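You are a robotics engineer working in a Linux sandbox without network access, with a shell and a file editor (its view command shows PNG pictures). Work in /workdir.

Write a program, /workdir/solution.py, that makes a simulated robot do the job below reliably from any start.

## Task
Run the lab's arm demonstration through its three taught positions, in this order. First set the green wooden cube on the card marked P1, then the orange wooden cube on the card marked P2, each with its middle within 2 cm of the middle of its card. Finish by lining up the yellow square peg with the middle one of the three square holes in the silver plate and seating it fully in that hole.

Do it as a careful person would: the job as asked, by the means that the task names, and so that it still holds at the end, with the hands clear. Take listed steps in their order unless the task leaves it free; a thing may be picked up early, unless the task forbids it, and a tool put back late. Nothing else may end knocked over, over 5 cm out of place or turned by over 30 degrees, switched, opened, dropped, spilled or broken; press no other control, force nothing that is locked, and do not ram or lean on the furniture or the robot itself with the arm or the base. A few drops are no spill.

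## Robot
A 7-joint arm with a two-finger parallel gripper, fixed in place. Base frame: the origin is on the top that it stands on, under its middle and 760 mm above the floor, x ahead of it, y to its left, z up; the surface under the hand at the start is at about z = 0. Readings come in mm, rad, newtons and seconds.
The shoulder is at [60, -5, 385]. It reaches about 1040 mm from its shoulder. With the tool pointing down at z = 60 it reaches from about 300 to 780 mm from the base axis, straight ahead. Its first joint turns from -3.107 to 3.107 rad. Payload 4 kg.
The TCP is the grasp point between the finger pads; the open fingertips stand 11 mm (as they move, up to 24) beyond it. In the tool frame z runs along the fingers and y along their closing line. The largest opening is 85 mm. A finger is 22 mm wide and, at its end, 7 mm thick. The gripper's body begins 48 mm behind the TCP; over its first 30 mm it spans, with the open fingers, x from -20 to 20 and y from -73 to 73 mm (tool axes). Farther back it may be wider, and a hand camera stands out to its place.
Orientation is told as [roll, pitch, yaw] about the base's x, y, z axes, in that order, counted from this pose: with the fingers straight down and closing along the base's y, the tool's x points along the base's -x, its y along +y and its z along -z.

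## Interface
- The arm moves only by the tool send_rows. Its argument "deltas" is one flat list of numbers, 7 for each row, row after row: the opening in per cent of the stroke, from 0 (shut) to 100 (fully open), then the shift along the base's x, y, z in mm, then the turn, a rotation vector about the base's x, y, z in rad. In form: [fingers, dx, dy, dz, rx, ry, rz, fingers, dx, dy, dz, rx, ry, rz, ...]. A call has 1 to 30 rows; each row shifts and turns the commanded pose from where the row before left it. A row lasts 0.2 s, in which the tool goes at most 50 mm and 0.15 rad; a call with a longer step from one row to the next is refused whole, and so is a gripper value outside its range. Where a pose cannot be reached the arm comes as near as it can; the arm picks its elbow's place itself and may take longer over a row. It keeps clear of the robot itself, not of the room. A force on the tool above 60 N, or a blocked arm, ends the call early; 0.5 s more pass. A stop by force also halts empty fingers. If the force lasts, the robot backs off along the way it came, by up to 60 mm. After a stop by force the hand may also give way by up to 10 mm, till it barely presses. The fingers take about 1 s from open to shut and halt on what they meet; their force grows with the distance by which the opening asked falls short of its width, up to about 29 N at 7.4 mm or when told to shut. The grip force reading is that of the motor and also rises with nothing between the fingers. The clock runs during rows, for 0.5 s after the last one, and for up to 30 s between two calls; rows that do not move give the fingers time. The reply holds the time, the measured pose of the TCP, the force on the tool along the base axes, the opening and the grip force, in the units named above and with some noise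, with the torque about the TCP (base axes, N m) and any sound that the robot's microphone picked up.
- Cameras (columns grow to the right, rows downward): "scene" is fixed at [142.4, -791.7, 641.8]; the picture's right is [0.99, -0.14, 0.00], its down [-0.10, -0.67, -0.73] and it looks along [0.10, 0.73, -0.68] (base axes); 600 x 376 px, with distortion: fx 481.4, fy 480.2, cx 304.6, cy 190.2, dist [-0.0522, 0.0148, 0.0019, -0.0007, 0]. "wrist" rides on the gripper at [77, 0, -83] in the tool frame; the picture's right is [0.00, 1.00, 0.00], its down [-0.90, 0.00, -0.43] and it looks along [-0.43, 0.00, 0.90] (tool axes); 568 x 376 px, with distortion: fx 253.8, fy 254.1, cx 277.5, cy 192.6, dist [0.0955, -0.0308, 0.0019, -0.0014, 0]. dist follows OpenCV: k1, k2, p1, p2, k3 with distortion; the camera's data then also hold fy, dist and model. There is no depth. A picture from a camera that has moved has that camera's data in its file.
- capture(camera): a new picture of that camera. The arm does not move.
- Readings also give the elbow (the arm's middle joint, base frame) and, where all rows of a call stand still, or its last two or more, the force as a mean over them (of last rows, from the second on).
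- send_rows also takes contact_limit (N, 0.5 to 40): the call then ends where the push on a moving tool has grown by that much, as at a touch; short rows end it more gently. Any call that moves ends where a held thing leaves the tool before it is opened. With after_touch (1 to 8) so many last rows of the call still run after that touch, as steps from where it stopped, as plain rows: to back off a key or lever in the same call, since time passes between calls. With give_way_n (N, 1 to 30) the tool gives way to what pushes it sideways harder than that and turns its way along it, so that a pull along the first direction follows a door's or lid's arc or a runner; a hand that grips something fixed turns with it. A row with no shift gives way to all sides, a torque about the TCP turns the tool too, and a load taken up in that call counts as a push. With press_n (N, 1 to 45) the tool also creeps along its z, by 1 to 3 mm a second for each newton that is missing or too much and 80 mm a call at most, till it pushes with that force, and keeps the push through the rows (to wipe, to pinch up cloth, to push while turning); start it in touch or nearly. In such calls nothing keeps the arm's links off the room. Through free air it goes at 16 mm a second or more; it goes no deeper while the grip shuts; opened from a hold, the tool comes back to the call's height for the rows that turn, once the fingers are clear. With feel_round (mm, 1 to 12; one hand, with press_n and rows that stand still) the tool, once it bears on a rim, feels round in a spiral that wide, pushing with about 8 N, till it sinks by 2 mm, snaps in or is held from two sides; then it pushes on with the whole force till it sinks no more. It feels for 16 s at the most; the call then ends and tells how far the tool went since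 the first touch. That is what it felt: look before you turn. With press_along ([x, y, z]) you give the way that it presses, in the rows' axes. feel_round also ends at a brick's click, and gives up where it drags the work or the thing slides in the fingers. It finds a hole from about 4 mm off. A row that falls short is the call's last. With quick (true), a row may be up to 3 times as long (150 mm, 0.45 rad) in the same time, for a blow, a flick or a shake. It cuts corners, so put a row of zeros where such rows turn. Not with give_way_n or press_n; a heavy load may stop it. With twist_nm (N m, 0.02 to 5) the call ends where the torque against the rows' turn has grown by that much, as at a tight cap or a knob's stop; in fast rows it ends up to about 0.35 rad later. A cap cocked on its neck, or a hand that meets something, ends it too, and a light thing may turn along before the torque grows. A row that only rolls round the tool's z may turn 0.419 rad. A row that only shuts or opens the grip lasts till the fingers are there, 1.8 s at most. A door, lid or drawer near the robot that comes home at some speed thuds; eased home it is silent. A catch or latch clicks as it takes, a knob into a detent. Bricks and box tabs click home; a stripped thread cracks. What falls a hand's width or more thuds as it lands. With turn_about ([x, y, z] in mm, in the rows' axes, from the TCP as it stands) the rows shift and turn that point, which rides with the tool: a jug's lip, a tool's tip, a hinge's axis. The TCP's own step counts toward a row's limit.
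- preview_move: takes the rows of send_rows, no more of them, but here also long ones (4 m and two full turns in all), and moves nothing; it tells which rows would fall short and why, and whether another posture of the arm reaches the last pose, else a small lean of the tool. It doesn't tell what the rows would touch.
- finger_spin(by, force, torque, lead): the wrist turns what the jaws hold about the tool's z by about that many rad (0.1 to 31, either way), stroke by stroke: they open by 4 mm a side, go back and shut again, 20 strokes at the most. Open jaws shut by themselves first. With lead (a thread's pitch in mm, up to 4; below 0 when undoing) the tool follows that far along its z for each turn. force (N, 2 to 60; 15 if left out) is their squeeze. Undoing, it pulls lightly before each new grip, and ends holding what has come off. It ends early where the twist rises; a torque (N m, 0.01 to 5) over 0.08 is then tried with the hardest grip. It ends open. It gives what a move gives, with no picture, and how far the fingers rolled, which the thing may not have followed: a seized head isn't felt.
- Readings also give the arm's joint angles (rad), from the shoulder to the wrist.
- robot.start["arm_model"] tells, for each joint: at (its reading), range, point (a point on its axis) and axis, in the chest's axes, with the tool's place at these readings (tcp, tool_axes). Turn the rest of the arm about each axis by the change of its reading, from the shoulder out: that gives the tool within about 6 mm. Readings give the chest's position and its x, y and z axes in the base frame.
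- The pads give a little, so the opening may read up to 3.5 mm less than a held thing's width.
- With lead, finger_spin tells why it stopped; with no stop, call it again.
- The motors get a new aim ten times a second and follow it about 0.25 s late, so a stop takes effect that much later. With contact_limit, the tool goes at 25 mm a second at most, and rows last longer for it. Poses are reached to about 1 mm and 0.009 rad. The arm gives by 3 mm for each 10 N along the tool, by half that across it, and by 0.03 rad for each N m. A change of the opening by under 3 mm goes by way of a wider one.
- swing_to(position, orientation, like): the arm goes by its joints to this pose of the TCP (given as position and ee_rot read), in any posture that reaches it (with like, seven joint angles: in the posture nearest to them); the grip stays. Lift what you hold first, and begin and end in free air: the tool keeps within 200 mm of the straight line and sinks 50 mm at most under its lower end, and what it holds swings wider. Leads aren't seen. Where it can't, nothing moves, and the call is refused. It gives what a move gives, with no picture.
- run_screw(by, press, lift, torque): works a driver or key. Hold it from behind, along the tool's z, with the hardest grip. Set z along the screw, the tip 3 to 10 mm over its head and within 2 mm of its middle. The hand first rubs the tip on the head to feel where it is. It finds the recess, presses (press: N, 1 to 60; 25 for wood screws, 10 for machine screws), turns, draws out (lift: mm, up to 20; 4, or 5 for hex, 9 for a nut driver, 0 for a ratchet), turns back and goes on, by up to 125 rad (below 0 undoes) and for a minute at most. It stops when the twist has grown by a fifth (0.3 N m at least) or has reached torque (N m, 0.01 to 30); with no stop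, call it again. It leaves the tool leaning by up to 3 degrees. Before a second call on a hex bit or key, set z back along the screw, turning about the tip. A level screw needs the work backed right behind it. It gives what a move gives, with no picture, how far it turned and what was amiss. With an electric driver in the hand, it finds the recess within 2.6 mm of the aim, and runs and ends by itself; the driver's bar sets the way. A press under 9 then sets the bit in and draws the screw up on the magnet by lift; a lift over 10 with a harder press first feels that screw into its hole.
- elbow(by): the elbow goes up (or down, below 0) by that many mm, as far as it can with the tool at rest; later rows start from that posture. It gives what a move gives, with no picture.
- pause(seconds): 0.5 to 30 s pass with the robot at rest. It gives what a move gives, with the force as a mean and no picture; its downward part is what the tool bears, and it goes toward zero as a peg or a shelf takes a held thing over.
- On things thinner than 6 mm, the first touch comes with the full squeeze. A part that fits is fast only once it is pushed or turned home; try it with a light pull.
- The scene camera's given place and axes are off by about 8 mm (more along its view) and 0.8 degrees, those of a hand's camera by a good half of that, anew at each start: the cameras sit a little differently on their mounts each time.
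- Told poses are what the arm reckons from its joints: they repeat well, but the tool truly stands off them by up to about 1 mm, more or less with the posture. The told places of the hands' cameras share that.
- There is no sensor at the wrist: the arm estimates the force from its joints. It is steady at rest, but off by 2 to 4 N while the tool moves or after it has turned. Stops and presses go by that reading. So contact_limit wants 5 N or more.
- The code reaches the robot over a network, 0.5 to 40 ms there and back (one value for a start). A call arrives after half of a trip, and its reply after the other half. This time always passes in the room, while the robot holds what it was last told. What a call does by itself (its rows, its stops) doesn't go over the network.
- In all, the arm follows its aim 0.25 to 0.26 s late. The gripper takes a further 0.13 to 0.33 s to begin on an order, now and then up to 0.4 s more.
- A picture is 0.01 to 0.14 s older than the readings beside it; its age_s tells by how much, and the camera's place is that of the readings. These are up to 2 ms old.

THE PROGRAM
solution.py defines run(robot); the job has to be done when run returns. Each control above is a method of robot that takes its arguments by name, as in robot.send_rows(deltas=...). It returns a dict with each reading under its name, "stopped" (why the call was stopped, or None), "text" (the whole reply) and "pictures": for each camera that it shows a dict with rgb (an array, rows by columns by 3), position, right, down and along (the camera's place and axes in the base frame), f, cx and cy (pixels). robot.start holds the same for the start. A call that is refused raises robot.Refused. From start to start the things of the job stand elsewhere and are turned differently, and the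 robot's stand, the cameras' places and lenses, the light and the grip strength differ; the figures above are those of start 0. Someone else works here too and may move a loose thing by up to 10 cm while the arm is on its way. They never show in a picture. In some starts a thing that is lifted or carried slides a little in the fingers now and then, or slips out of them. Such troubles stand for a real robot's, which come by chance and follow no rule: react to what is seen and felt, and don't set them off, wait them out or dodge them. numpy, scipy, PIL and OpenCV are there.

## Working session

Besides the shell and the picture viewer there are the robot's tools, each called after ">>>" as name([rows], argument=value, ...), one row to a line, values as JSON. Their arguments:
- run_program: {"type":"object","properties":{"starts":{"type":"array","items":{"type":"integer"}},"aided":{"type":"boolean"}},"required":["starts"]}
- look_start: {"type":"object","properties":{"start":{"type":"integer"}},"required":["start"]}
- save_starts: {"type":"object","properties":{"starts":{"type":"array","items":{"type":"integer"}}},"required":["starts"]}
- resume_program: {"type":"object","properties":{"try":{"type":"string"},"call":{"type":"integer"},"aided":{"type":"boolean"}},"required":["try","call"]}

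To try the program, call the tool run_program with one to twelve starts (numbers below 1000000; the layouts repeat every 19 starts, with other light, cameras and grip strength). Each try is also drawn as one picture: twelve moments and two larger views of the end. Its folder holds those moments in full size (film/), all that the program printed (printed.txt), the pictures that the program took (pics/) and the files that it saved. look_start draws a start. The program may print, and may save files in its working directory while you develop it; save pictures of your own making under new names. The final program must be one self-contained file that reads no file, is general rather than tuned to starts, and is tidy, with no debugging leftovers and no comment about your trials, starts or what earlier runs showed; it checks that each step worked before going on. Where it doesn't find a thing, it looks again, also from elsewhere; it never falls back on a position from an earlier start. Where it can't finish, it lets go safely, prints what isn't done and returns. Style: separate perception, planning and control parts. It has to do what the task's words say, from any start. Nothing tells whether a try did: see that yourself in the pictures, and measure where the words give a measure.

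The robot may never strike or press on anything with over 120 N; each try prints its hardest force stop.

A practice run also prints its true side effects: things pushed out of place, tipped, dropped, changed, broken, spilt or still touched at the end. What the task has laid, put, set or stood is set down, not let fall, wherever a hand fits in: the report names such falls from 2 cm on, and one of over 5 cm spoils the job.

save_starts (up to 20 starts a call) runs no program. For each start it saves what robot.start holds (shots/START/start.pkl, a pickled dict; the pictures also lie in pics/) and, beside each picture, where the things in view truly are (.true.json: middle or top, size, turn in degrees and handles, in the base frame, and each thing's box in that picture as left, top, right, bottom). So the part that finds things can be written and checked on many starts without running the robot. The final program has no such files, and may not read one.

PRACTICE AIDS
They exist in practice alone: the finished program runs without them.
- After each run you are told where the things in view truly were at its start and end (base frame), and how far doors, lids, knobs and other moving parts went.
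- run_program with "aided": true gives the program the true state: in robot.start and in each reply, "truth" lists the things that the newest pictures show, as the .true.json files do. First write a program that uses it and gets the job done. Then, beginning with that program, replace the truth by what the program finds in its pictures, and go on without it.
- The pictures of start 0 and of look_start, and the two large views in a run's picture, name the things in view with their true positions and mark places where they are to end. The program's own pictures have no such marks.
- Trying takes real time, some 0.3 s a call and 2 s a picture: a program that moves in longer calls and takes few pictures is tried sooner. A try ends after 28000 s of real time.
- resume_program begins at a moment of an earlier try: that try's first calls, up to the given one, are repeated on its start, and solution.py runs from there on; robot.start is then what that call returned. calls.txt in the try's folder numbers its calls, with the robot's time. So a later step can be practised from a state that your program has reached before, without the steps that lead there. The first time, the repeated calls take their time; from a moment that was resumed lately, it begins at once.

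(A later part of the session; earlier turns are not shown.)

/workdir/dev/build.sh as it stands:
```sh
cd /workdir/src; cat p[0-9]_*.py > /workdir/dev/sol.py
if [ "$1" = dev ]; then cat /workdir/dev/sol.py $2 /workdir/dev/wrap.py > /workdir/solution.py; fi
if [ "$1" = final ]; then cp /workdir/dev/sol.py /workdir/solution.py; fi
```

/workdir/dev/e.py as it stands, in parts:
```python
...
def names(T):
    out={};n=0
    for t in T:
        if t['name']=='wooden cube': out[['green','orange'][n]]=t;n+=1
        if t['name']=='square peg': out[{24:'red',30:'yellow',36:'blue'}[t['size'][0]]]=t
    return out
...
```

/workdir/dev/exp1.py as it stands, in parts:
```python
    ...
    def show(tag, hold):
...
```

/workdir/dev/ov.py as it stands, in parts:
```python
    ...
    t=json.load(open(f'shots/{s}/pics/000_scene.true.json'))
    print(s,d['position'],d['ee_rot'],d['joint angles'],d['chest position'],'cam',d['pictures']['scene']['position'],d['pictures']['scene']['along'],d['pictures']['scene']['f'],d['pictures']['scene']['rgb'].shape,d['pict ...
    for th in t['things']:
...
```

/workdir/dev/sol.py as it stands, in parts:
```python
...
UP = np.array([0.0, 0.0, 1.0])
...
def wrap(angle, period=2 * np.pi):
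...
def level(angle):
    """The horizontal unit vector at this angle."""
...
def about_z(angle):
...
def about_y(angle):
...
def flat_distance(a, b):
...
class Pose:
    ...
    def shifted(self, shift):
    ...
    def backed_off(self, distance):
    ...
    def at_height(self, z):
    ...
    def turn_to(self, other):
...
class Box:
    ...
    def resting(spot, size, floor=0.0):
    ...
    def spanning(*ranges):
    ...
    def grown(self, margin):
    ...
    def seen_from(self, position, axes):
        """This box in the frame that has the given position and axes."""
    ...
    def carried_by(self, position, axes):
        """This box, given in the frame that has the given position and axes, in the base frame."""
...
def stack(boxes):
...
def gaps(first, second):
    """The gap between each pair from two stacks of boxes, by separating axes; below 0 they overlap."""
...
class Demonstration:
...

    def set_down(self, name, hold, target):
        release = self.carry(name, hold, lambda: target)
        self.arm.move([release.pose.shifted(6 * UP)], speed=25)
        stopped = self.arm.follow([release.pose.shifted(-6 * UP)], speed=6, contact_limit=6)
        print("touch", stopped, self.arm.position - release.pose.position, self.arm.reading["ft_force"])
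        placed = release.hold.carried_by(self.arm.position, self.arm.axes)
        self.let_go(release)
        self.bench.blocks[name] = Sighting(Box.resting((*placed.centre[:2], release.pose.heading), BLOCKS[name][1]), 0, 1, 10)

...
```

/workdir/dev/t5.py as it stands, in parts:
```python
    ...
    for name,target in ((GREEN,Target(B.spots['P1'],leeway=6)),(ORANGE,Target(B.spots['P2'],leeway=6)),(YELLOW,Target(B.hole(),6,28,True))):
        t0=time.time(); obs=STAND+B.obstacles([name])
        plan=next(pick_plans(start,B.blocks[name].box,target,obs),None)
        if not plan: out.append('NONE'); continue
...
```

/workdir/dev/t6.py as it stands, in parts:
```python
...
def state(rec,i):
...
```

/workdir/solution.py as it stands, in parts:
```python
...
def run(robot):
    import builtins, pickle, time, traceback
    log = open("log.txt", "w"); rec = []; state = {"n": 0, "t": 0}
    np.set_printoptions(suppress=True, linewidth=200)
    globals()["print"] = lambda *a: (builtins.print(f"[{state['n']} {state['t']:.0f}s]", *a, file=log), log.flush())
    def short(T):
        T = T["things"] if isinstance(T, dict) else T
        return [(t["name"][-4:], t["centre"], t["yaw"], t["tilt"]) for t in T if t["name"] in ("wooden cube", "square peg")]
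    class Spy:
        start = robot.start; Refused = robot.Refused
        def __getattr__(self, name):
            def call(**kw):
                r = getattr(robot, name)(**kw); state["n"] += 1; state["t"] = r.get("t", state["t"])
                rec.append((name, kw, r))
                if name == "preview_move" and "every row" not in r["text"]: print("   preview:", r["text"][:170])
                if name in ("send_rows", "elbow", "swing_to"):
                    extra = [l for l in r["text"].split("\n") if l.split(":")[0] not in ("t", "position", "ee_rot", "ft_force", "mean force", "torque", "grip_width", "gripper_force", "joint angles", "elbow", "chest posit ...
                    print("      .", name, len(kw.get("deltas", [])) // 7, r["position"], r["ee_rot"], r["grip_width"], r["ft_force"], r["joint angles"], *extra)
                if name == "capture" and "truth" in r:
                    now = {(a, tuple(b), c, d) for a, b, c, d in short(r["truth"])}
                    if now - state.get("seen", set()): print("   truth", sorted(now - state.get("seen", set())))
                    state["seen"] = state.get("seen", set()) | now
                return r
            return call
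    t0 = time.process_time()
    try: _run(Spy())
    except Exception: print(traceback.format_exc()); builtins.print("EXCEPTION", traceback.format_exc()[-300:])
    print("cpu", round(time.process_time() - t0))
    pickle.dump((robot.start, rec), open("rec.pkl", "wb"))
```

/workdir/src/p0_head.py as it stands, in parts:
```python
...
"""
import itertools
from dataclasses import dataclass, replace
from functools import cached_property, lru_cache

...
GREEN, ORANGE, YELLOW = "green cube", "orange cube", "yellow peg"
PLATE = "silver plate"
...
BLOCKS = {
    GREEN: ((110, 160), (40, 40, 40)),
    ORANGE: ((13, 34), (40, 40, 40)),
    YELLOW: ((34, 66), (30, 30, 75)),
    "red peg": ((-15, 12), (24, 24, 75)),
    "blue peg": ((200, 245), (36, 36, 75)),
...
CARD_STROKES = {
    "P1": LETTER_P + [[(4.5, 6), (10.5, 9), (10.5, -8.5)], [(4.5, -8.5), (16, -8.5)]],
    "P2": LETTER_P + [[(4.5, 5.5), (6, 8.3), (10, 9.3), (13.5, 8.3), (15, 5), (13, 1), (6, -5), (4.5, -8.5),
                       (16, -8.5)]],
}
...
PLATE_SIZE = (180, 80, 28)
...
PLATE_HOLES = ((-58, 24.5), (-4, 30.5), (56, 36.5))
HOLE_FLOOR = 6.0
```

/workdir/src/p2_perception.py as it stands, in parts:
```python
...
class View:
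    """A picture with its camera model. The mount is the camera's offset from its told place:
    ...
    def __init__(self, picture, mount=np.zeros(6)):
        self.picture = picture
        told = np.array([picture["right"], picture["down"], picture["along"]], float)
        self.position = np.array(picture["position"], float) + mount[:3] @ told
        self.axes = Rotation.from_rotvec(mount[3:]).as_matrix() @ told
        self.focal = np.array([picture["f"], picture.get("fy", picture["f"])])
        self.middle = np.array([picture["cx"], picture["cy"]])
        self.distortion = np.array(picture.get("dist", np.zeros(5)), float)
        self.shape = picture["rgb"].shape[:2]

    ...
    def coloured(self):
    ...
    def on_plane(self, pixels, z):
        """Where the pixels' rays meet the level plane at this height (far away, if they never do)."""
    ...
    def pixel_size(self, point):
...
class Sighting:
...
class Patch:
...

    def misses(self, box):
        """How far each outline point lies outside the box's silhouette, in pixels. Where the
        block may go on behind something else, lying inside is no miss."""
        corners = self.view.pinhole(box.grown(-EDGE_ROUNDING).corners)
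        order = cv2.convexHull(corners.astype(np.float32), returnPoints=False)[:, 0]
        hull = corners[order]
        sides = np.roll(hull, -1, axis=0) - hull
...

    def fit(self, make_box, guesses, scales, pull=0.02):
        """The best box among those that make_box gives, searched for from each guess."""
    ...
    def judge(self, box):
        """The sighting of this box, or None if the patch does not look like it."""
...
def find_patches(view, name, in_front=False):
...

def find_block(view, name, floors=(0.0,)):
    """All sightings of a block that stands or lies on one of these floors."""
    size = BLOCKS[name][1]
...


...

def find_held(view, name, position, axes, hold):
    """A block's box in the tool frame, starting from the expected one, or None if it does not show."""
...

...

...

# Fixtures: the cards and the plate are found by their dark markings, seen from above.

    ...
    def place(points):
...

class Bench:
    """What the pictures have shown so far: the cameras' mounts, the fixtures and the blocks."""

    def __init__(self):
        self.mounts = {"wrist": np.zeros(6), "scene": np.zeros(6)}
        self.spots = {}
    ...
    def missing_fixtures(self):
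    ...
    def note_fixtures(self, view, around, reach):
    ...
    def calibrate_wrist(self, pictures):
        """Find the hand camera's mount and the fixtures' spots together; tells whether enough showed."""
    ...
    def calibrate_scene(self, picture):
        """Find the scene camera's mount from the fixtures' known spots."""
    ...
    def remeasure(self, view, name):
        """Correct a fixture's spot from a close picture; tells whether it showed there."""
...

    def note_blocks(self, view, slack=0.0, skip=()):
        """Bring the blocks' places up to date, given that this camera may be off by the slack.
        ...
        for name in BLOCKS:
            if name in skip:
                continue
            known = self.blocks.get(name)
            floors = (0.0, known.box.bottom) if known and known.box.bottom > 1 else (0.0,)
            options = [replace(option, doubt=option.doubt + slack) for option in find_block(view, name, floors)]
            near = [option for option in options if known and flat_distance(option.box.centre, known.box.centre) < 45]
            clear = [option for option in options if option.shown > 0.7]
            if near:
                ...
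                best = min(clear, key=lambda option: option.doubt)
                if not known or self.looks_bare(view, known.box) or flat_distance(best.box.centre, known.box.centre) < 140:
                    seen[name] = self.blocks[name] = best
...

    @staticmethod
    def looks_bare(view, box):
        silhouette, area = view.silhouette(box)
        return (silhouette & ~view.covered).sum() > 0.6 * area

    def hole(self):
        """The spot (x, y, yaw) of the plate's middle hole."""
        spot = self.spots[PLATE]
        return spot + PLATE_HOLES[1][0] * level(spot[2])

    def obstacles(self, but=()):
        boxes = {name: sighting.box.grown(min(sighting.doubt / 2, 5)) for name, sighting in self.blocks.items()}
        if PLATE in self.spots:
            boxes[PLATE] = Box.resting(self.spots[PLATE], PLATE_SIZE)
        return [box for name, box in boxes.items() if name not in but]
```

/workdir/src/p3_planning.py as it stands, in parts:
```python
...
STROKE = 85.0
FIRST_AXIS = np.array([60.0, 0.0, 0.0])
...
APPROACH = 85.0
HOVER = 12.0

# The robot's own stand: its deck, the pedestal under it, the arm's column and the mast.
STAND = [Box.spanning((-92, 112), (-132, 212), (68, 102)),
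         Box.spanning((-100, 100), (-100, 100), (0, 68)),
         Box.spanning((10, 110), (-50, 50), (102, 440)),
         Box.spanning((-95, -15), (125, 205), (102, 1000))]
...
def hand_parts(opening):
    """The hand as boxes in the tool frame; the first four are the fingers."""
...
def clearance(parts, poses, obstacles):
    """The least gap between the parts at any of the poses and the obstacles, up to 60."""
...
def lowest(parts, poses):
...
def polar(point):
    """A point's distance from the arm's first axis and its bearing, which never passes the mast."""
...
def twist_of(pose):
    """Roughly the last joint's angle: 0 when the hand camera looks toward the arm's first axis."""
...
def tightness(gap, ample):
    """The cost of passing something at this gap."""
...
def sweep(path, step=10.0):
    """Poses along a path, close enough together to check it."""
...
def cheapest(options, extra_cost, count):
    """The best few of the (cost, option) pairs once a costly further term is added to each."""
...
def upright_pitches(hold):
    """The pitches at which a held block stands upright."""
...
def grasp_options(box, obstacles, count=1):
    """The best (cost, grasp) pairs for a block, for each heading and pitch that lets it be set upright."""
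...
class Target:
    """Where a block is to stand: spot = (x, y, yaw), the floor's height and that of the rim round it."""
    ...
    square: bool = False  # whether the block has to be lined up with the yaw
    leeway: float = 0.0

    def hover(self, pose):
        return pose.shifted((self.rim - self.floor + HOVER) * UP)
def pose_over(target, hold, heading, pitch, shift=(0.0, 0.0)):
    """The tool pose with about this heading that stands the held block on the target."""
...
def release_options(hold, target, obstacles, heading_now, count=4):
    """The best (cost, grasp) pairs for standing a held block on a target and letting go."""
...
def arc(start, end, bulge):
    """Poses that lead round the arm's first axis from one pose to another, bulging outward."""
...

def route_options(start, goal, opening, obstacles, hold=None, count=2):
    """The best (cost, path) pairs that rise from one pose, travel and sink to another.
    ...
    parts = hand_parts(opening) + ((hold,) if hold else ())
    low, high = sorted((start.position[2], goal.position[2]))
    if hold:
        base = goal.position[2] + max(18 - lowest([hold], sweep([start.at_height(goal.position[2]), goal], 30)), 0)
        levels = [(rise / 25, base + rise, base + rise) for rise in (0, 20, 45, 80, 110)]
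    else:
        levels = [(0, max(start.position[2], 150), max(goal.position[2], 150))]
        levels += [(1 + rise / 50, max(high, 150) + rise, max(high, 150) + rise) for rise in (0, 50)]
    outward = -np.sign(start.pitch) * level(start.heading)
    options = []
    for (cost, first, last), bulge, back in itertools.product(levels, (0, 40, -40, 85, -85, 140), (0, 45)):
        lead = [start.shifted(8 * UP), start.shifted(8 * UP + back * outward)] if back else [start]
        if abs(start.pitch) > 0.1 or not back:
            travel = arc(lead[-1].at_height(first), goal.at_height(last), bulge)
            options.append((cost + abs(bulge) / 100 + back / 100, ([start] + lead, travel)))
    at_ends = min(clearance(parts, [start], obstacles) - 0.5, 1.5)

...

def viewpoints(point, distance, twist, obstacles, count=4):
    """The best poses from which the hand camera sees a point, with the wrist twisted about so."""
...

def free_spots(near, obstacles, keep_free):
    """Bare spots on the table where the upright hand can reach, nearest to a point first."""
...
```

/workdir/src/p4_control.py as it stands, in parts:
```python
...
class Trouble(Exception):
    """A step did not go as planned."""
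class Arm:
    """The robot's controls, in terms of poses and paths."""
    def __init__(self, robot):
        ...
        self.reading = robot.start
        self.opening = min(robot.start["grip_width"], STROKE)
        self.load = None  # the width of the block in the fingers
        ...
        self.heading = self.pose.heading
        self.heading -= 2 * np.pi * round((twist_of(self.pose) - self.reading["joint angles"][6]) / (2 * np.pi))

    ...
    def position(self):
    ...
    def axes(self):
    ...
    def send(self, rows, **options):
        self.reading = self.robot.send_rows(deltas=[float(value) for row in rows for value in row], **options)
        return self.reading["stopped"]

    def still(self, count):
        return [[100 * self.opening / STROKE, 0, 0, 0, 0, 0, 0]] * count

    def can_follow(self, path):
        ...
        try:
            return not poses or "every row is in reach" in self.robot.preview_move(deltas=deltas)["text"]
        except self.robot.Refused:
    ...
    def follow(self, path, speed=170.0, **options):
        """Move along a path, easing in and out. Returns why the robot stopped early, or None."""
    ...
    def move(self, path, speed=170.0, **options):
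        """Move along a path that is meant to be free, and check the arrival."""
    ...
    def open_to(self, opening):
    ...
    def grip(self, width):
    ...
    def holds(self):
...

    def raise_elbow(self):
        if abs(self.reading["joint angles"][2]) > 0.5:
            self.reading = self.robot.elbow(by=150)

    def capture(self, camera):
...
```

View /workdir/dev/held.png

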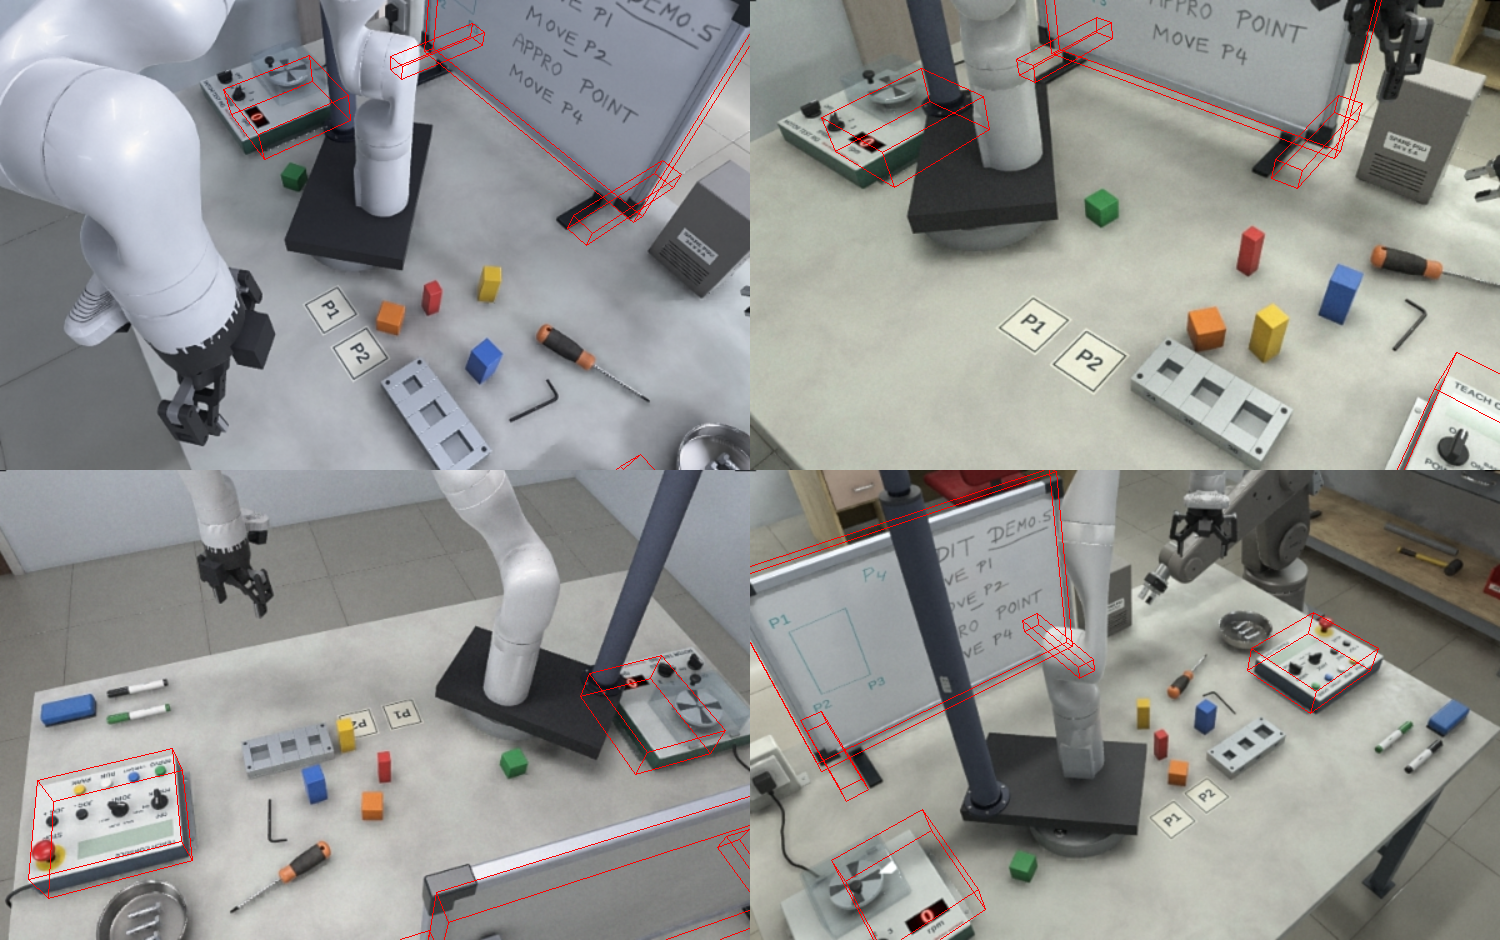

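```bash
cd /workdir; python3 - <<'E'
p='src/p2_perception.py'; s=open(p).read()

old=s[s.index("def find_block(view"):s.index("# Fixtures: the cards")]
new='''def holes(plate):
    """The spot (x, y, yaw) and the width of each of the plate's holes."""
    return [(plate + along * level(plate[2]), width) for along, width in PLATE_HOLES]


def outside_plate(point, plate):
    """How far a point lies outside the plate's outline; below 0 inside it."""
    local = (np.r_[point[:2] - plate[:2], 0] @ about_z(plate[2]))[:2]
    return float((np.abs(local) - np.array(PLATE_SIZE[:2]) / 2).max())


def fit_resting(patch, stance, floor, plate):
    """The sighting of a block of this size that rests on the table or on top of the plate, or None."""
    middle = patch.middle(floor + stance[2] / 2)
    filled = patch.mask.sum() * patch.view.pixel_size(middle) ** 2 / (min(stance) * max(stance))
    if np.hypot(*middle[:2]) > 1000 or not 0.3 < filled < 8 or (floor and outside_plate(middle, plate) > 20):
        return None
    yaws = np.arange(0, np.pi / 2 if stance[0] == stance[1] else np.pi, np.pi / 6)
    box = patch.fit(lambda spot: Box.resting(spot, stance, floor),
                    [np.r_[middle[:2], yaw] for yaw in yaws], np.array([1, 1, 0.03]))
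    return patch.judge(box) if (outside_plate(box.centre, plate) < 2) == (floor > 0) else None


def fit_in_hole(patch, size, hole, width):
    """The sighting of a peg that stands in this hole at any depth, or None."""
    rim, play = PLATE_SIZE[2] - 1, width - size[0]
    if not 0 < play < 10 or flat_distance(patch.middle(rim + 30), hole) > 35:
        return None
    part = patch.fit(lambda x: Box.resting(hole + x[:3], (*size[:2], x[3] - rim), rim),
                     [np.array([0, 0, 0, size[2] + 10.0])], np.array([0.2, 0.2, 0.004, 0]) * play + (0, 0, 0, 1), 0.05)
    sighting = patch.judge(part)
    if not sighting or flat_distance(part.centre, hole) > 4 + play or not -4 < part.top - size[2] - HOLE_FLOOR < 20:
        return None
    return replace(sighting, box=Box.resting((*part.centre[:2], part.yaw), size, part.top - size[2]))


def find_block(view, name, plate):
    """All sightings of a block that stands or lies on the table or the plate, or stands in a hole."""
    size = BLOCKS[name][1]
    sightings = []
    for patch in find_patches(view, name):
        options = [(fit_resting(patch, stance, floor, plate), (1 if stance == size else 1.6) * (1.4 if floor else 1))
                   for stance in {size, size[::-1]} for floor in (0, PLATE_SIZE[2])]
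        options += [(fit_in_hole(patch, size, *hole), 1) for hole in holes(plate)]
        rated = [(handicap * option.misfit / option.shown, option) for option, handicap in options if option]
        if rated:
            sightings.append(min(rated, key=lambda pair: pair[0])[1])
    return sightings


def find_held(view, name, position, axes, hold):
    """A block's box in the tool frame, starting from the expected one, or None if it does not show.
    The pads keep it square to them, and a very small tilt is taken for an error of the picture."""
    def make_box(x):
        return Box(hold.centre + x[:3], about_z(x[4]) @ about_y(x[3]) @ hold.axes, hold.half).carried_by(position, axes)

    expected, _ = view.silhouette(make_box(np.zeros(5)))
    patches = [patch for patch in find_patches(view, name, in_front=True) if (patch.mask & expected).any()]
    if not patches:
        return None
    patch = max(patches, key=lambda patch: (patch.mask & expected).sum())
    guesses = [np.array([0, 0, slide, tilt, 0.0]) for slide in (0, 16) for tilt in (0, -0.25, 0.25, -0.55, 0.55)]
    box = patch.fit(make_box, guesses, np.array([1, 1, 1, 0.02, 0.01]), 0.05).seen_from(position, axes)
    if np.median(np.abs(patch.misses(box.carried_by(position, axes))[patch.free])) > 0.7:
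        return None
    if abs(Rotation.from_matrix(box.axes @ hold.axes.T).as_rotvec()[1]) < 0.04:
        box = patch.fit(make_box, guesses[::5], np.array([1, 1, 1, 0, 0]), 0.05).seen_from(position, axes)
    return replace(box, axes=squared_by_pads(box.axes))


def squared_by_pads(axes):
    """A block's axes in the tool frame once the flat pads have turned it square to them."""
    side = axes[:, np.abs(axes[1]).argmax()]
    return Rotation.from_rotvec(np.cross(side * np.sign(side[1]), (0, 1, 0))).as_matrix() @ axes


def still_there(view, name, box):
    """Whether a block's colour fills the place where it is expected, apart from what may be hidden."""
    silhouette, _ = view.silhouette(box.grown(-2))
    own = sum((patch.mask & silhouette).sum() for patch in find_patches(view, name))
    return own > 0.4 * silhouette.sum() and (silhouette & ~view.covered).sum() < 0.2 * silhouette.sum()


'''
s=s.replace(old,new)
s=s.replace('''    def misses(self, box):''','''    def middle(self, z):
        """Where the patch's middle lies if it is at this height."""
        return self.view.on_plane(np.argwhere(self.mask).mean(axis=0)[::-1], z)[0]

    def misses(self, box):''')
s=s.replace('''            floors = (0.0, known.box.bottom) if known and known.box.bottom > 1 else (0.0,)
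            options = [replace(option, doubt=option.doubt + slack) for option in find_block(view, name, floors)]
''','''            options = [replace(option, doubt=option.doubt + slack)
                       for option in find_block(view, name, self.spots[PLATE])]
''')
old=s[s.index("    def hole(self):"):]
new='''    def hole(self):
        """The spot (x, y, yaw) of the plate's middle hole."""
        return holes(self.spots[PLATE])[1][0]

    def obstacles(self, but=None):
        boxes = [sighting.box.grown(min(sighting.doubt / 2, 5)) for name, sighting in self.blocks.items() if name != but]
        if PLATE in self.spots:
            x, y, yaw = self.spots[PLATE]
            boxes.append(Box.resting((x, y, yaw), PLATE_SIZE))
            boxes += [Box.spanning(*ranges).carried_by(np.array([x, y, 0]), about_z(yaw)) for ranges in EQUIPMENT]
        return boxes
'''
s=s.replace(old,new)
s=s.replace("\n\n\n\nclass Bench","\n\n\nclass Bench")
open(p,'w').write(s)

p='src/p0_head.py'; s=open(p).read()
s+='''
# Keep-out zones round the bench's fixed equipment, as ranges along, across and up from the plate.
EQUIPMENT = (((-790, -85), (560, 610), (0, 500)),  # whiteboard
             ((-960, -692), (-5, 265), (0, 80)),  # motor test rig
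             ((200, 475), (-25, 195), (0, 75)))  # teach console
'''
open(p,'w').write(s)

p='src/p3_planning.py'; s=open(p).read()
s=s.replace("HOVER = 12.0\n","""HOVER = 16.0
# The heights over the table at which a load may travel, each with its cost: low is safer, should it slip.
CARRY_HEIGHTS = ((16, 0.0), (30, 0.4), (44, 0.8), (70, 3.5), (100, 4.5), (125, 5.5))
""")
s=s.replace('''    leeway: float = 0.0

''','''    leeway: float = 0.0  # how far from the spot the block may be aimed

    def is_met(self, box):
        return flat_distance(box.centre, self.spot) < self.leeway + 6 and abs(box.bottom - self.floor) < 3

''')
old=s[s.index("    low, high = sorted("):s.index("    at_ends = min(")]
new='''    if hold:
        ground = goal.position[2] - lowest([hold], sweep([start.at_height(goal.position[2]), goal], 30))
        levels = [(cost, ground + height, ground + height) for height, cost in CARRY_HEIGHTS
                  if ground + height > goal.position[2] - 2]
    else:
        high = max(start.position[2], goal.position[2], 150)
        levels = [(0, max(start.position[2], 150), max(goal.position[2], 150)), (1, high, high), (2, high + 50, high + 50)]
    # A leaning hand may have to draw back from under something before it can rise.
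    clear = start.shifted(max(8 - lowest(parts, [start]), 0) * UP)
    leads = [[start]] + [[start, clear, clear.shifted(-45 * np.sign(start.pitch) * level(start.heading))]] * (abs(start.pitch) > 0.1)
    options = [(cost + abs(bulge) / 100 + 0.45 * (len(lead) > 1), (lead, arc(lead[-1].at_height(first), goal.at_height(last), bulge)))
               for (cost, first, last), bulge, lead in itertools.product(levels, (0, 40, -40, 85, -85, 140), leads)]
'''
s=s.replace(old,new)
old=s[s.index("def free_spots("):]
new='''def free_spots(near, obstacles):
    """Roomy spots on the table where the upright hand can reach, those near a point first."""
    points = [np.r_[near[:2], 0] + radius * level(angle)
              for radius, count in ((0, 1), (45, 8), (90, 12), (140, 12), (200, 16))
              for angle in np.arange(count) * 2 * np.pi / count]
    points = [point for point in points if 250 < polar(point)[0] < 560]
    room = gaps(stack([Box.resting(point, (40, 40, 150)) for point in points]), stack(obstacles)).min(axis=1)
    costs = [tightness(gap - 15, 45) + flat_distance(point, near) / 100 for point, gap in zip(points, room)]
    return [points[index] for index in np.argsort(costs) if costs[index] < np.inf]


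def is_near(pose, other):
    return np.linalg.norm(pose.position - other.position) < 25 and pose.turn_to(other) < 0.22


def carry_plans(start, hold, target, obstacles):
    """Ways to bring a held block over a target, best first, as (path, release)."""
    plans = []
    for cost, release in release_options(hold, target, obstacles, start.heading):
        hover = target.hover(release.pose)
        above = hover.at_height(max(hover.position[2], start.position[2]))
        if is_near(start.at_height(above.position[2]), above):
            plans.append((cost - 1, [start.at_height(above.position[2]), above], release))
        else:
            plans += [(cost + more, path[:-1], release)
                      for more, path in route_options(start, hover, release.width, obstacles, hold)]
    return [plan[1:] for plan in sorted(plans, key=lambda plan: plan[0])]


def first_leg(path):
    """The first part of a path: up to the end of its lift, or else for about a hand's length."""
    poses = sweep(path)[1:]
    level_from = next(k for k, pose in enumerate(poses) if pose.position[2] > poses[-1].position[2] - 1)
    return poses[:level_from + 1] if poses[-1].position[2] > path[0].position[2] + 8 else poses[:max(14, 19 * (len(poses) < 20))]


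def pick_plans(start, box, targets, obstacles, failed):
    """Ways to come to a block with a grasp that also suits one of the targets, best first, as
    (path to the stand-off pose, grasp, the way on to the target). Grasps like failed ones come last."""
    def likeness(pose, other):
        return flat_distance(pose.position, other.position) < 25 and abs(wrap(pose.heading - other.heading, np.pi)) < 0.4

    grasps = [(cost + 0.1 * start.turn_to(grasp.pose) + 0.7 * (not is_near(start, grasp.pose.backed_off(APPROACH)))
               + 3 * sum(likeness(grasp.pose, other) for other in failed), grasp)
              for cost, grasp in grasp_options(box, obstacles)]
    for target in targets:
        def release_cost(grasp):
            options = release_options(grasp.hold, target, obstacles, grasp.pose.heading, 1)
            return options[0][0] if options else np.inf

        for _, grasp in cheapest(grasps, release_cost, 12):
            stand_off = grasp.pose.backed_off(APPROACH)
            routes = [(0, [stand_off])] if is_near(start, stand_off) else route_options(
                start, stand_off, STROKE, obstacles + [box], count=1)
            for _, path in routes:
                for onward, release in carry_plans(grasp.pose, grasp.hold, target, obstacles)[:2]:
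                    yield path, grasp, onward + [release.pose]
'''
s=s.replace(old,new)
open(p,'w').write(s)

p='src/p4_control.py'; s=open(p).read()
s=s.replace('''    def raise_elbow(self):''','''    def press_down(self, force, rows, **options):
        self.send(self.still(rows), press_n=force, press_along=[0, 0, -1], **options)

    def raise_elbow(self):''')
open(p,'w').write(s)
E
cat > src/p5_task.py <<'E'


# ---------------------------------------------------------------------------------------------
# Task
# ---------------------------------------------------------------------------------------------

STEPS = {GREEN: "P1", ORANGE: "P2", YELLOW: PLATE}
TROUBLES_ALLOWED = 20
SCENE_SLACK = 5.0  # how far off the calibrated scene camera may still be


class Demonstration:
    def __init__(self, robot):
        self.arm = Arm(robot)
        self.bench = Bench()
        self.overview = None  # the scene camera's view of the bench, once both are surveyed
        self.held = None  # the name of the block in the fingers
        self.hold = None  # its box in the tool frame
        self.setbacks = 0  # troubles since it was gripped
        self.placed = set()
        self.failed_grasps = []

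    def obstacles(self, but=None):
        return STAND + self.bench.obstacles(but)

    # Looking

    def look(self, camera="wrist"):
        """Take a picture and note the blocks in it. Returns the view and the blocks that it shows."""
        view = self.bench.view(camera, self.arm.capture(camera))
        return view, self.bench.note_blocks(view, SCENE_SLACK if camera == "scene" else 0.0, self.held)

    def go_to_see(self, point, distance, twist):
        """Bring the hand camera to see a point; tells whether there was a way."""
        for pose in viewpoints(np.r_[point[:2], 0], distance, twist, self.obstacles()):
            for _, path in route_options(self.arm.pose, pose, STROKE, self.obstacles(), count=1):
                if self.arm.can_follow(path):
                    self.arm.open_to(STROKE)
                    self.arm.move(path)
                    return True
        return False

    def tour(self):
        """Take the hand camera round the table, yielding the point that it faces at each stop."""
        here = polar(self.arm.position)[1]
        stops = [(bearing, 330, twist) for bearing, twist in ((-45, 1.3), (-45, -1.3), (-90, 0.0))]
        stops += [(bearing, 230, 0.0) for bearing in (30, -10, -140, -180)]
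        for bearing, radius, twist in sorted(stops, key=lambda stop: abs(np.radians(stop[0]) - here)):
            point = FIRST_AXIS + radius * level(np.radians(bearing))
            if self.go_to_see(point, 340, twist):
                yield point

    def survey(self):
        """Find the cards and the plate, calibrate both cameras on them, and find the blocks."""
        self.bench = Bench()
        scene = self.arm.capture("scene")
        self.bench.note_fixtures(View(scene), FIRST_AXIS + (80, -180, 0), 520)
        tour = self.tour()
        while self.bench.missing_fixtures():
            point = next(tour, None)
            if point is None:
                raise Trouble("not found: " + ", ".join(self.bench.missing_fixtures()))
            self.bench.note_fixtures(View(self.arm.capture("wrist")), point, 300)
        plate, cards = self.bench.spots[PLATE], (self.bench.spots["P1"] + self.bench.spots["P2"]) / 2
        middle = (plate + cards) / 2
        pictures = []
        for point, distance, twist in ((middle, 310, -1.5), (plate, 220, -1.5), (cards, 240, 0.0), (middle, 290, 1.4)):
            if self.go_to_see(point, distance, twist):
                pictures.append(self.arm.capture("wrist"))
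                self.bench.note_fixtures(View(pictures[-1]), point, 190 if point is middle else 80)
        if not self.bench.calibrate_wrist(pictures):
            raise Trouble("the cards and the plate did not show well enough")
        self.bench.calibrate_scene(scene)
        self.overview = self.bench.view("scene", scene)
        self.bench.note_blocks(self.overview, SCENE_SLACK)
        for picture in pictures:
            self.bench.note_blocks(self.bench.view("wrist", picture))

    def locate(self, name):
        """See a block anew: from here, else from round its last known place, else from round the
        table. Tells whether the hand camera saw it from here."""
        if name in self.look()[1]:
            return True
        last = self.bench.blocks.pop(name, None)
        if name in self.look("scene")[1]:
            return False
        stops = (twist for twist in (0.0, 1.5, -1.5) if last and self.go_to_see(last.box.centre, 260, twist))
        for _ in itertools.chain(stops, self.tour()):
            if name in self.look()[1] or name in self.look("scene")[1]:
                return False
        raise Trouble(f"the {name} was not found")

    def check_hold(self):
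        """See how the held block sits in the fingers, and where the plate is if it is close."""
        view, _ = self.look()
        self.hold = find_held(view, self.held, self.arm.position, self.arm.axes, self.hold) or self.hold
        if self.held == YELLOW and flat_distance(self.arm.position, self.bench.hole()) < 30:
            self.bench.remeasure(view, PLATE)

    def held_box(self):
        return self.hold.carried_by(self.arm.position, self.arm.axes)

    # Choosing

    def goal(self, name):
        if STEPS[name] == PLATE:
            return Target(self.bench.hole(), HOLE_FLOOR, PLATE_SIZE[2], square=True)
        return Target(self.bench.spots[STEPS[name]], leeway=6.0)

    def targets(self, name, near, to_goal):
        """A block's goal, then bare spots near a point where it can wait or be grasped anew."""
        if to_goal:
            yield self.goal(name)
        cards = [Box.resting(self.bench.spots[card], (70, 70, 1)) for card in CARD_STROKES]
        spots = [spot for spot in free_spots(near, self.obstacles(name) + cards)
                 if looks_bare(self.overview, Box.resting(spot, (60, 60, 1)), 0.95)]
        yield from map(Target, spots[:3])

    def plan_pick(self, name, to_goal):
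        box = self.bench.blocks[name].box
        for _ in range(2):
            targets = self.targets(name, box.centre, to_goal)
            for path, grasp, onward in pick_plans(self.arm.pose, box, targets, self.obstacles(name), self.failed_grasps):
                if self.arm.can_follow(path + [grasp.pose] + onward):
                    return path, grasp
            self.arm.raise_elbow()
        raise Trouble(f"there is no clear way to move the {name}")

    def plan_carry(self, to_goal):
        for target in self.targets(self.held, self.held_box().centre, to_goal):
            for path, release in carry_plans(self.arm.pose, self.hold, target, self.obstacles(self.held)):
                if self.arm.can_follow(path + [release.pose]):
                    return path, release, target
        raise Trouble(f"there is no clear way to carry the {self.held}")

    # Handling

    def approach(self, name, to_goal):
        """Come to stand off from a block until a picture from there shows it; returns the grasp."""
        seen = name not in self.bench.blocks and self.locate(name)
        for _ in range(6):
            path, grasp = self.plan_pick(name, to_goal)
            if seen and len(path) == 1:
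                return grasp
            self.arm.open_to(STROKE)
            self.arm.move(path)
            seen = self.locate(name)
        raise Trouble(f"the {name} does not show from close by")

    def pick_up(self, name, to_goal):
        grasp = self.approach(name, to_goal)
        box = self.bench.blocks[name].box
        self.failed_grasps.append(grasp.pose)
        self.arm.open_to(grasp.opening)
        for distances in ((APPROACH, 36), (0,)):
            self.arm.move([grasp.pose.backed_off(distance) for distance in distances], speed=25, contact_limit=10)
            if not still_there(self.bench.view("wrist", self.arm.capture("wrist")), name, box):
                raise Trouble(f"the {name} is no longer where it was")
        self.arm.grip(grasp.width)
        self.failed_grasps.pop()
        self.placed.discard(name)
        del self.bench.blocks[name]
        hold = box.seen_from(self.arm.position, self.arm.axes)
        self.held, self.setbacks = name, 0
        self.hold = Box(hold.centre * (1, 0, 1), squared_by_pads(hold.axes), hold.half)
        self.look("scene")

    def carry(self, to_goal):
        """Bring the held block over a target leg by leg, checking on it after each."""
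        for legs in range(16):
            path, release, target = self.plan_carry(to_goal)
            end, here = path[-1], self.arm.pose
            if legs and np.linalg.norm(end.position - here.position) < 4 and here.turn_to(end) < 0.04:
                return release, target
            self.arm.move(first_leg([here] + path), speed=110)
            self.check_hold()
        raise Trouble(f"the {self.held} does not stay still in the fingers")

    def set_down(self, release, target):
        """Lower the held block until the table is felt, and seen, to bear it."""
        for _ in range(3):
            self.arm.follow([release.pose.at_height(self.arm.position[2] - self.held_box().bottom + target.floor - 4)],
                            speed=10, contact_limit=6)
            self.check_hold()
            if self.held_box().bottom < target.floor + 2.5:
                return
        raise Trouble(f"the {self.held} does not reach the table")

    def seat_pose(self):
        """The pose, close to the present one, in which the held peg is seated."""
        here = self.arm.pose
        pitch = min(upright_pitches(self.hold), key=lambda pitch: abs(pitch - here.pitch), default=np.inf)
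        seat = pitch < np.inf and pose_over(self.goal(YELLOW), self.hold, here.heading, pitch)
        if not seat or flat_distance(seat.position, here.position) > 10 or here.turn_to(seat) > 0.12:
            raise Trouble("the peg has shifted in the fingers")
        return seat

    def insert(self):
        """Line the held peg up with the hole, feel it in and press it home."""
        depth = PLATE_SIZE[2] - HOLE_FLOOR
        self.arm.move([self.seat_pose().shifted((depth + 6) * UP)], speed=20, contact_limit=8)
        self.check_hold()
        seat = self.seat_pose()
        self.arm.move([seat.shifted((depth + 4) * UP)], speed=10, contact_limit=8)
        self.arm.follow([seat.shifted(-3 * UP)], speed=8, contact_limit=7)
        if self.arm.position[2] > seat.position[2] + 2:
            self.arm.press_down(10, 5, feel_round=4)
        if self.arm.position[2] > seat.position[2] + depth - 4:
            raise Trouble("the peg did not find the hole")
        if self.arm.position[2] > seat.position[2] + 2:
            self.arm.press_down(10, 12, give_way_n=1.5)

    def let_go(self, opening):
        """Open the fingers and draw the hand back; a block that they held is expected to stay."""
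        if self.held:
            self.bench.blocks[self.held] = Sighting(self.held_box(), misfit=0.0, shown=0.0, doubt=50.0)
        self.held = self.hold = None
        self.arm.open_to(opening)
        self.arm.move([self.arm.pose.backed_off(APPROACH)], speed=70)

    def move_block(self, name, to_goal):
        """Move a block to its goal if that is wanted and possible, else to a bare spot, and see it there."""
        if not self.held:
            self.pick_up(name, to_goal)
        release, target = self.carry(to_goal and self.setbacks < 3)
        if target.rim:
            self.insert()
        else:
            self.set_down(release, target)
        self.let_go(release.opening)
        self.placed.add(name)
        self.locate(name)

    def free_hand(self):
        """Lower whatever is between the fingers until it bears on something, let go and draw back."""
        self.arm.load = None
        width = self.arm.reading["grip_width"]
        if self.arm.opening == 0 and width > 5 and self.arm.position[2] > 32:
            self.arm.follow([self.arm.pose.at_height(30)], speed=15, contact_limit=6)
        if self.held or self.arm.position[2] < 100:
            self.let_go(self.arm.opening or min(width + 14, STROKE))

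    def recover(self):
        """After a trouble: keep a block that is still held, else get the hand clear; then look."""
        if self.held and self.arm.holds():
            self.setbacks += 1
            self.check_hold()
            if self.setbacks < 5:
                return
        self.free_hand()
        if self.overview:
            self.look("scene")
            self.look()

    # The job

    def is_done(self, name):
        sighting = self.bench.blocks.get(name)
        return name in self.placed and bool(sighting and sighting.shown) and self.goal(name).is_met(sighting.box)

    def pending(self):
        return [name for name in STEPS if not self.is_done(name)]

    def in_the_way(self, name):
        """Another block, not yet placed, that stands on this block's goal."""
        room = stack([Box.resting(self.goal(name).spot, (46, 46, 100))])
        return next((other for other in self.pending() if other != name and other in self.bench.blocks
                     and gaps(room, stack([self.bench.blocks[other].box])).min() < 0), None)

    def do_next(self):
        """Make one move toward the first step that is not done."""
        name = self.pending()[0]
        other = self.held or self.in_the_way(name) or name
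        self.move_block(other, to_goal=other == name)
        if not self.is_done(name):
            raise Trouble(f"the {name} is not yet in its place")

    def inspect(self):
        """Stand well clear and see that every block is still in its place."""
        self.go_to_see((self.bench.spots["P1"] + self.bench.hole()) / 2, 320, np.clip(twist_of(self.arm.pose), -1.5, 1.5))
        seen = self.look()[1]
        for name in STEPS:
            if name not in seen:
                self.locate(name)

    def work(self):
        if not self.overview:
            self.survey()
        while self.pending():
            self.do_next()
        self.inspect()
        if self.pending():
            raise Trouble("no longer in place: " + ", ".join(self.pending()))

    def give_up(self):
        """Put down what is held, on a bare spot if possible, and draw the hand back."""
        with suppress(Trouble):
            if self.held and self.arm.holds():
                self.move_block(self.held, to_goal=False)
        with suppress(Trouble):
            self.free_hand()

    def perform(self):
        for _ in range(TROUBLES_ALLOWED):
            try:
                self.work()
                print("Done: both cubes are on their cards and the peg is seated.")
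                return
            except Trouble as trouble:
                print(f"Trouble: {trouble}")
            with suppress(Trouble):
                self.recover()
        self.give_up()
        for name in self.pending():
            print(f"Not done: the {name} is not in its place.")


def run(robot):
    Demonstration(robot).perform()
E
python3 - <<'E'
p='/workdir/src/p0_head.py'; s=open(p).read()
s=s.replace("import itertools\n","import itertools\nfrom contextlib import suppress\n"); open(p,'w').write(s)
p='/workdir/src/p2_perception.py'; s=open(p).read()
s=s.replace('''    @staticmethod
    def looks_bare(view, box):
        silhouette, area = view.silhouette(box)
        return (silhouette & ~view.covered).sum() > 0.6 * area

''','')
s=s.replace("self.looks_bare(view, known.box)","looks_bare(view, known.box, 0.6)")
s=s.replace('''def still_there(''','''def looks_bare(view, box, part):
    """Whether at least this part of a box's place shows nothing dark or coloured."""
    silhouette, area = view.silhouette(box)
    return (silhouette & ~view.covered).sum() > part * max(area, silhouette.sum())


def still_there(''')
s=s.replace('''    def note_blocks(self, view, slack=0.0, skip=()):''','''    def note_blocks(self, view, slack=0.0, held=None):''')
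s=s.replace('''            if name in skip:''','''            if name == held:''')
open(p,'w').write(s)
p='/workdir/src/p4_control.py'; s=open(p).read()
s=s.replace('''        self.reading = self.robot.send_rows(deltas=[float(value) for row in rows for value in row], **options)
''','''        try:
            self.reading = self.robot.send_rows(deltas=[float(value) for row in rows for value in row], **options)
        except self.robot.Refused as refusal:
            raise Trouble(f"a move was refused: {refusal}") from refusal
''')
s=s.replace('''            self.reading = self.robot.elbow(by=150)''','''            with suppress(self.robot.Refused):
                self.reading = self.robot.elbow(by=150)''')
open(p,'w').write(s)
E
cat > dev/wrap.py <<'E'


_run = run
def run(robot):
    import builtins, pickle, time, traceback
    log = open("log.txt", "w"); rec = []; state = {"n": 0, "t": 0}; G = globals()
    np.set_printoptions(suppress=True, linewidth=200, precision=1)
    G["print"] = lambda *a: (builtins.print(f"[{state['n']} {state['t']:.0f}s]", *a, file=log), log.flush())
    def short(T):
        T = T["things"] if isinstance(T, dict) else T
        return [(t["name"][-4:].strip() + str(int(min(t["size"]))), [int(c) for c in t["centre"]], int(t["yaw"]), t["tilt"]) for t in T if t["name"] in ("wooden cube", "square peg")]
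    class Spy:
        start = robot.start; Refused = robot.Refused
        def __getattr__(self, name):
            def call(**kw):
                r = getattr(robot, name)(**kw); state["n"] += 1; state["t"] = r.get("t", state["t"])
                rec.append((name, kw, r))
                if name == "preview_move" and "every row" not in r["text"]: print("   preview:", r["text"][:170].replace("\n", " "))
                if name in ("send_rows", "elbow", "swing_to"):
                    extra = [l[:90] for l in r["text"].split("\n") if l.split(":")[0] not in ("t", "position", "ee_rot", "ft_force", "mean force", "torque", "grip_width", "gripper_force", "joint angles", "elbow", "chest position", "chest axes", "joints allow a turn about the tool's z of")]
                    print("      !" if extra else "      .", len(kw.get("deltas", [])) // 7, r["position"], r["ee_rot"], r["grip_width"], r["ft_force"], *(extra or [r["joint angles"]]))
                if name == "capture" and "truth" in r:
                    now = {(a, tuple(b), c, d) for a, b, c, d in short(r["truth"])}
                    if now - state.get("seen", set()): print("   truth", *sorted(now - state.get("seen", set())))
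                    state["seen"] = state.get("seen", set()) | now
                return r
            return call
    fh = G["find_held"]
    def find_held_(view, name, position, axes, hold):
        m = fh(view, name, position, axes, hold)
        if m is None: print("HELD none")
        else:
            d, t = m.centre - hold.centre, np.degrees(Rotation.from_matrix(m.axes @ hold.axes.T).as_rotvec()[1])
            w = m.carried_by(position, axes)
            print("SLID" if np.linalg.norm(d) > 2.5 or abs(t) > 2 else "   held", m.centre, "change", d, round(t, 1), "world", w.centre, "bottom", round(w.bottom, 1))
        return m
    G["find_held"] = find_held_
    nb = Bench.note_blocks
    def note_blocks_(self, view, slack=0.0, held=None):
        before = dict(self.blocks); seen = nb(self, view, slack, held); state["bench"] = self
        for n, s in self.blocks.items():
            if n not in before or np.linalg.norm(before[n].box.centre - s.box.centre) > 4 or (s is not before[n] and not before[n].shown):
                print("   block", n, s.box.centre, round(np.degrees(s.box.yaw)), "doubt", round(s.doubt, 1), "scene" if slack else "")
        return seen
    Bench.note_blocks = note_blocks_
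    def trace(name):
        f = getattr(Demonstration, name)
        def g(self, *a, **k):
            print(">", name, *[x for x in a if isinstance(x, (str, bool))]); return f(self, *a, **k)
        setattr(Demonstration, name, g)
    for name in ("pick_up", "carry", "set_down", "insert", "recover", "inspect", "tour", "give_up"): trace(name)
    t0 = time.process_time()
    try: _run(Spy())
    except Exception: print("EXCEPTION", traceback.format_exc()); builtins.print("EXCEPTION", traceback.format_exc()[-300:])
    print("cpu", round(time.process_time() - t0))
    b = state.get("bench")
    pickle.dump((robot.start, rec), open("rec.pkl", "wb"))
    if b: pickle.dump((b.mounts, b.spots), open("bench.pkl", "wb"))
E
sh dev/build.sh dev; cd dev; sed -i 's/obs=STAND+B.obstacles(\[name\])/obs=STAND+B.obstacles(name)/; s/B.blocks\[name\].box,target,obs)/B.blocks[name].box,[target],obs,[])/' t5.py; python3 t5.py
```

```text
Traceback (most recent call last):
  File "/workdir/dev/t5.py", line 22, in <module>
    plan=next(pick_plans(start,B.blocks[name].box,[target],obs,[]),None)
  File "/workdir/dev/sol.py", line 1050, in pick_plans
    for onward, release in carry_plans(grasp.pose, grasp.hold, target, obstacles)[:2]:
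                           ~~~~~~~~~~~^^^^^^^^^^^^^^^^^^^^^^^^^^^^^^^^^^^^^^^^^^^
  File "/workdir/dev/sol.py", line 1020, in carry_plans
    for more, path in route_options(start, hover, release.width, obstacles, hold)]
                      ~~~~~~~~~~~~~^^^^^^^^^^^^^^^^^^^^^^^^^^^^^^^^^^^^^^^^^^^^^^
  File "/workdir/dev/sol.py", line 962, in route_options
    leads = [[start]] + [[start, clear, clear.shifted(-45 * np.sign(start.pitch) * level(start.heading))]] * (abs(start.pitch) > 0.1)
                        ~~~~~~~~~~~~~~~~~~~~~~~~~~~~~~~~~~~~~~~~~~~~~~~~~~~~~~~~~~~~~~~~~~~~~~~~~~~~~~~~~~~^~~~~~~~~~~~~~~~~~~~~~~~~~
TypeError: can't multiply sequence by non-int of type 'numpy.bool'
```

```bash
cd /workdir; python3 - <<'E'
p='src/p3_planning.py'; s=open(p).read()
old=s[s.index("def route_options("):s.index("def viewpoints(")]
new='''def travel_levels(start, goal, hold):
    """The heights at which a way may begin and end, as (cost, first, last). The empty hand travels
    above everything; a load goes as low as is clear."""
    if hold:
        ground = goal.position[2] - lowest([hold], sweep([start.at_height(goal.position[2]), goal], 30))
        return [(cost, ground + height, ground + height) for height, cost in CARRY_HEIGHTS
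                if ground + height > goal.position[2] - 2]
    first, last = max(start.position[2], 150), max(goal.position[2], 150)
    high = max(first, last)
    return [(0, first, last), (1, high, high), (2, high + 50, high + 50)]


def route_options(start, goal, opening, obstacles, hold=None, count=2):
    """The best (cost, path) pairs that rise from one pose, travel and sink to another."""
    parts = hand_parts(opening) + ((hold,) if hold else ())
    leads = [(0, [start])]
    if abs(start.pitch) > 0.1:
        # A leaning hand may have to draw back from under something before it can rise.
        lifted = start.shifted(max(8 - lowest(parts, [start]), 0) * UP)
        leads.append((0.45, [start, lifted, lifted.shifted(-45 * np.sign(start.pitch) * level(start.heading))]))
    options = [(cost + more + abs(bulge) / 100, (lead, arc(lead[-1].at_height(first), goal.at_height(last), bulge)))
               for (cost, first, last), (more, lead), bulge
               in itertools.product(travel_levels(start, goal, hold), leads, (0, 40, -40, 85, -85, 140))]
    at_ends = min(clearance(parts, [start], obstacles) - 0.5, 1.5)

    def extra_cost(option):
        lead, travel = option
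        ends = sweep(lead + travel[:1]) + sweep([travel[-1], goal])
        poses = sweep(travel)
        if max(map(posture_cost, ends + poses)) == np.inf or clearance(parts, ends, obstacles) < at_ends:
            return np.inf
        return tightness(clearance(parts, poses, obstacles), 22 if hold else 40)

    return [(cost, lead + travel + [goal]) for cost, (lead, travel) in cheapest(options, extra_cost, count)]


'''
s=s.replace(old,new)
old=s[s.index("def first_leg("):s.index("def pick_plans(")]
new='''def first_leg(path):
    """The first part of a path: up to the end of its lift, or else a stretch of about a hand's length."""
    poses = sweep(path)[1:]
    top = max(pose.position[2] for pose in poses)
    if top > path[0].position[2] + 8:
        return poses[:next(k for k, pose in enumerate(poses) if pose.position[2] > top - 0.5) + 1]
    return poses if len(poses) < 22 else poses[:16]


'''
s=s.replace(old,new)
open(p,'w').write(s)
E
sh dev/build.sh dev; cd dev; python3 t5.py
```

```text
0 p 24 tw-0.3 o70 gap23 h 16 2.7s | p  0 tw 1.0 o58 gap13 h 44 1.9s | p  0 tw-0.3 o60 gap29 h 44 0.4s
1 p-32 tw-2.8 o70 gap20 h 16 1.6s | p  0 tw 0.4 o70 gap18 h100 1.9s | p  0 tw-0.4 o60 gap22 h 44 0.6s
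2 p  8 tw 0.1 o70 gap28 h 16 1.2s | p  0 tw 1.1 o70 gap26 h 16 1.6s | p  0 tw-0.6 o60 gap51 h 44 0.4s
3 p 24 tw-0.1 o70 gap23 h 16 2.5s | p  0 tw-0.6 o70 gap57 h 16 1.4s | p  0 tw 0.8 o60 gap42 h 44 0.5s
4 p 16 tw 0.2 o70 gap29 h 16 3.1s | p  0 tw-1.6 o70 gap24 h100 1.8s | p  0 tw-1.1 o60 gap18 h 44 0.6s
5 p  8 tw 0.4 o70 gap53 h 16 1.0s | p  0 tw-0.2 o70 gap17 h 16 1.4s | p  0 tw-0.2 o60 gap37 h 44 0.4s
6 p 24 tw 0.3 o70 gap60 h 16 2.7s | p  0 tw-1.4 o70 gap32 h100 1.7s | p  0 tw-0.5 o60 gap17 h 44 0.7s
7 p 24 tw 0.1 o70 gap11 h 44 3.1s | p  0 tw 0.9 o70 gap17 h100 1.6s | p  0 tw 1.6 o60 gap18 h 44 0.7s
8 p 16 tw 0.1 o70 gap17 h 16 1.5s | p 16 tw-0.2 o70 gap20 h 16 1.6s | p  8 tw 0.5 o60 gap52 h 44 0.4s
9 p -8 tw 0.3 o70 gap16 h 16 1.4s | p  0 tw 1.4 o70 gap27 h 44 1.6s | p  0 tw-1.6 o60 gap28 h 44 0.4s
10 p  8 tw 0.3 o70 gap55 h 16 1.4s | p  0 tw-1.0 o70 gap15 h 44 1.6s | p  0 tw 0.5 o60 gap15 h 44 0.5s
11 p  8 tw-0.6 o70 gap45 h 16 1.0s | p  0 tw-1.4 o70 gap31 h 16 1.7s | p  0 tw 0.2 o60 gap20 h 44 0.7s
12 p 24 tw-0.2 o70 gap24 h 16 2.5s | p  8 tw-0.4 o70 gap10 h 44 2.4s | p  0 tw 0.7 o60 gap22 h 44 0.6s
13 p-32 tw 2.8 o70 gap 7 h 16 2.1s | p  0 tw 0.2 o70 gap57 h 16 1.3s | p  0 tw-1.0 o60 gap14 h 44 0.9s
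14 p  8 tw-0.1 o70 gap35 h 16 1.1s | p  0 tw 1.3 o70 gap32 h 16 1.1s | p -8 tw 0.5 o60 gap16 h 44 0.7s
15 p  8 tw-0.1 o70 gap22 h 16 1.2s | p  8 tw-0.2 o70 gap20 h 16 1.2s | p  0 tw-0.7 o60 gap22 h 44 0.3s
16 p 24 tw 0.3 o70 gap49 h 16 2.5s | p  0 tw 0.7 o70 gap33 h 16 1.2s | p  0 tw-0.3 o60 gap31 h 44 0.4s
17 p 24 tw 0.4 o70 gap23 h 16 1.7s | p  0 tw-1.2 o70 gap20 h 44 1.5s | p  0 tw 0.4 o60 gap12 h 44 0.7s
18 p 24 tw 0.5 o70 gap23 h 16 1.5s | p  0 tw-0.4 o70 gap32 h 16 1.4s | p  0 tw 0.1 o60 gap22 h 44 0.6s
```

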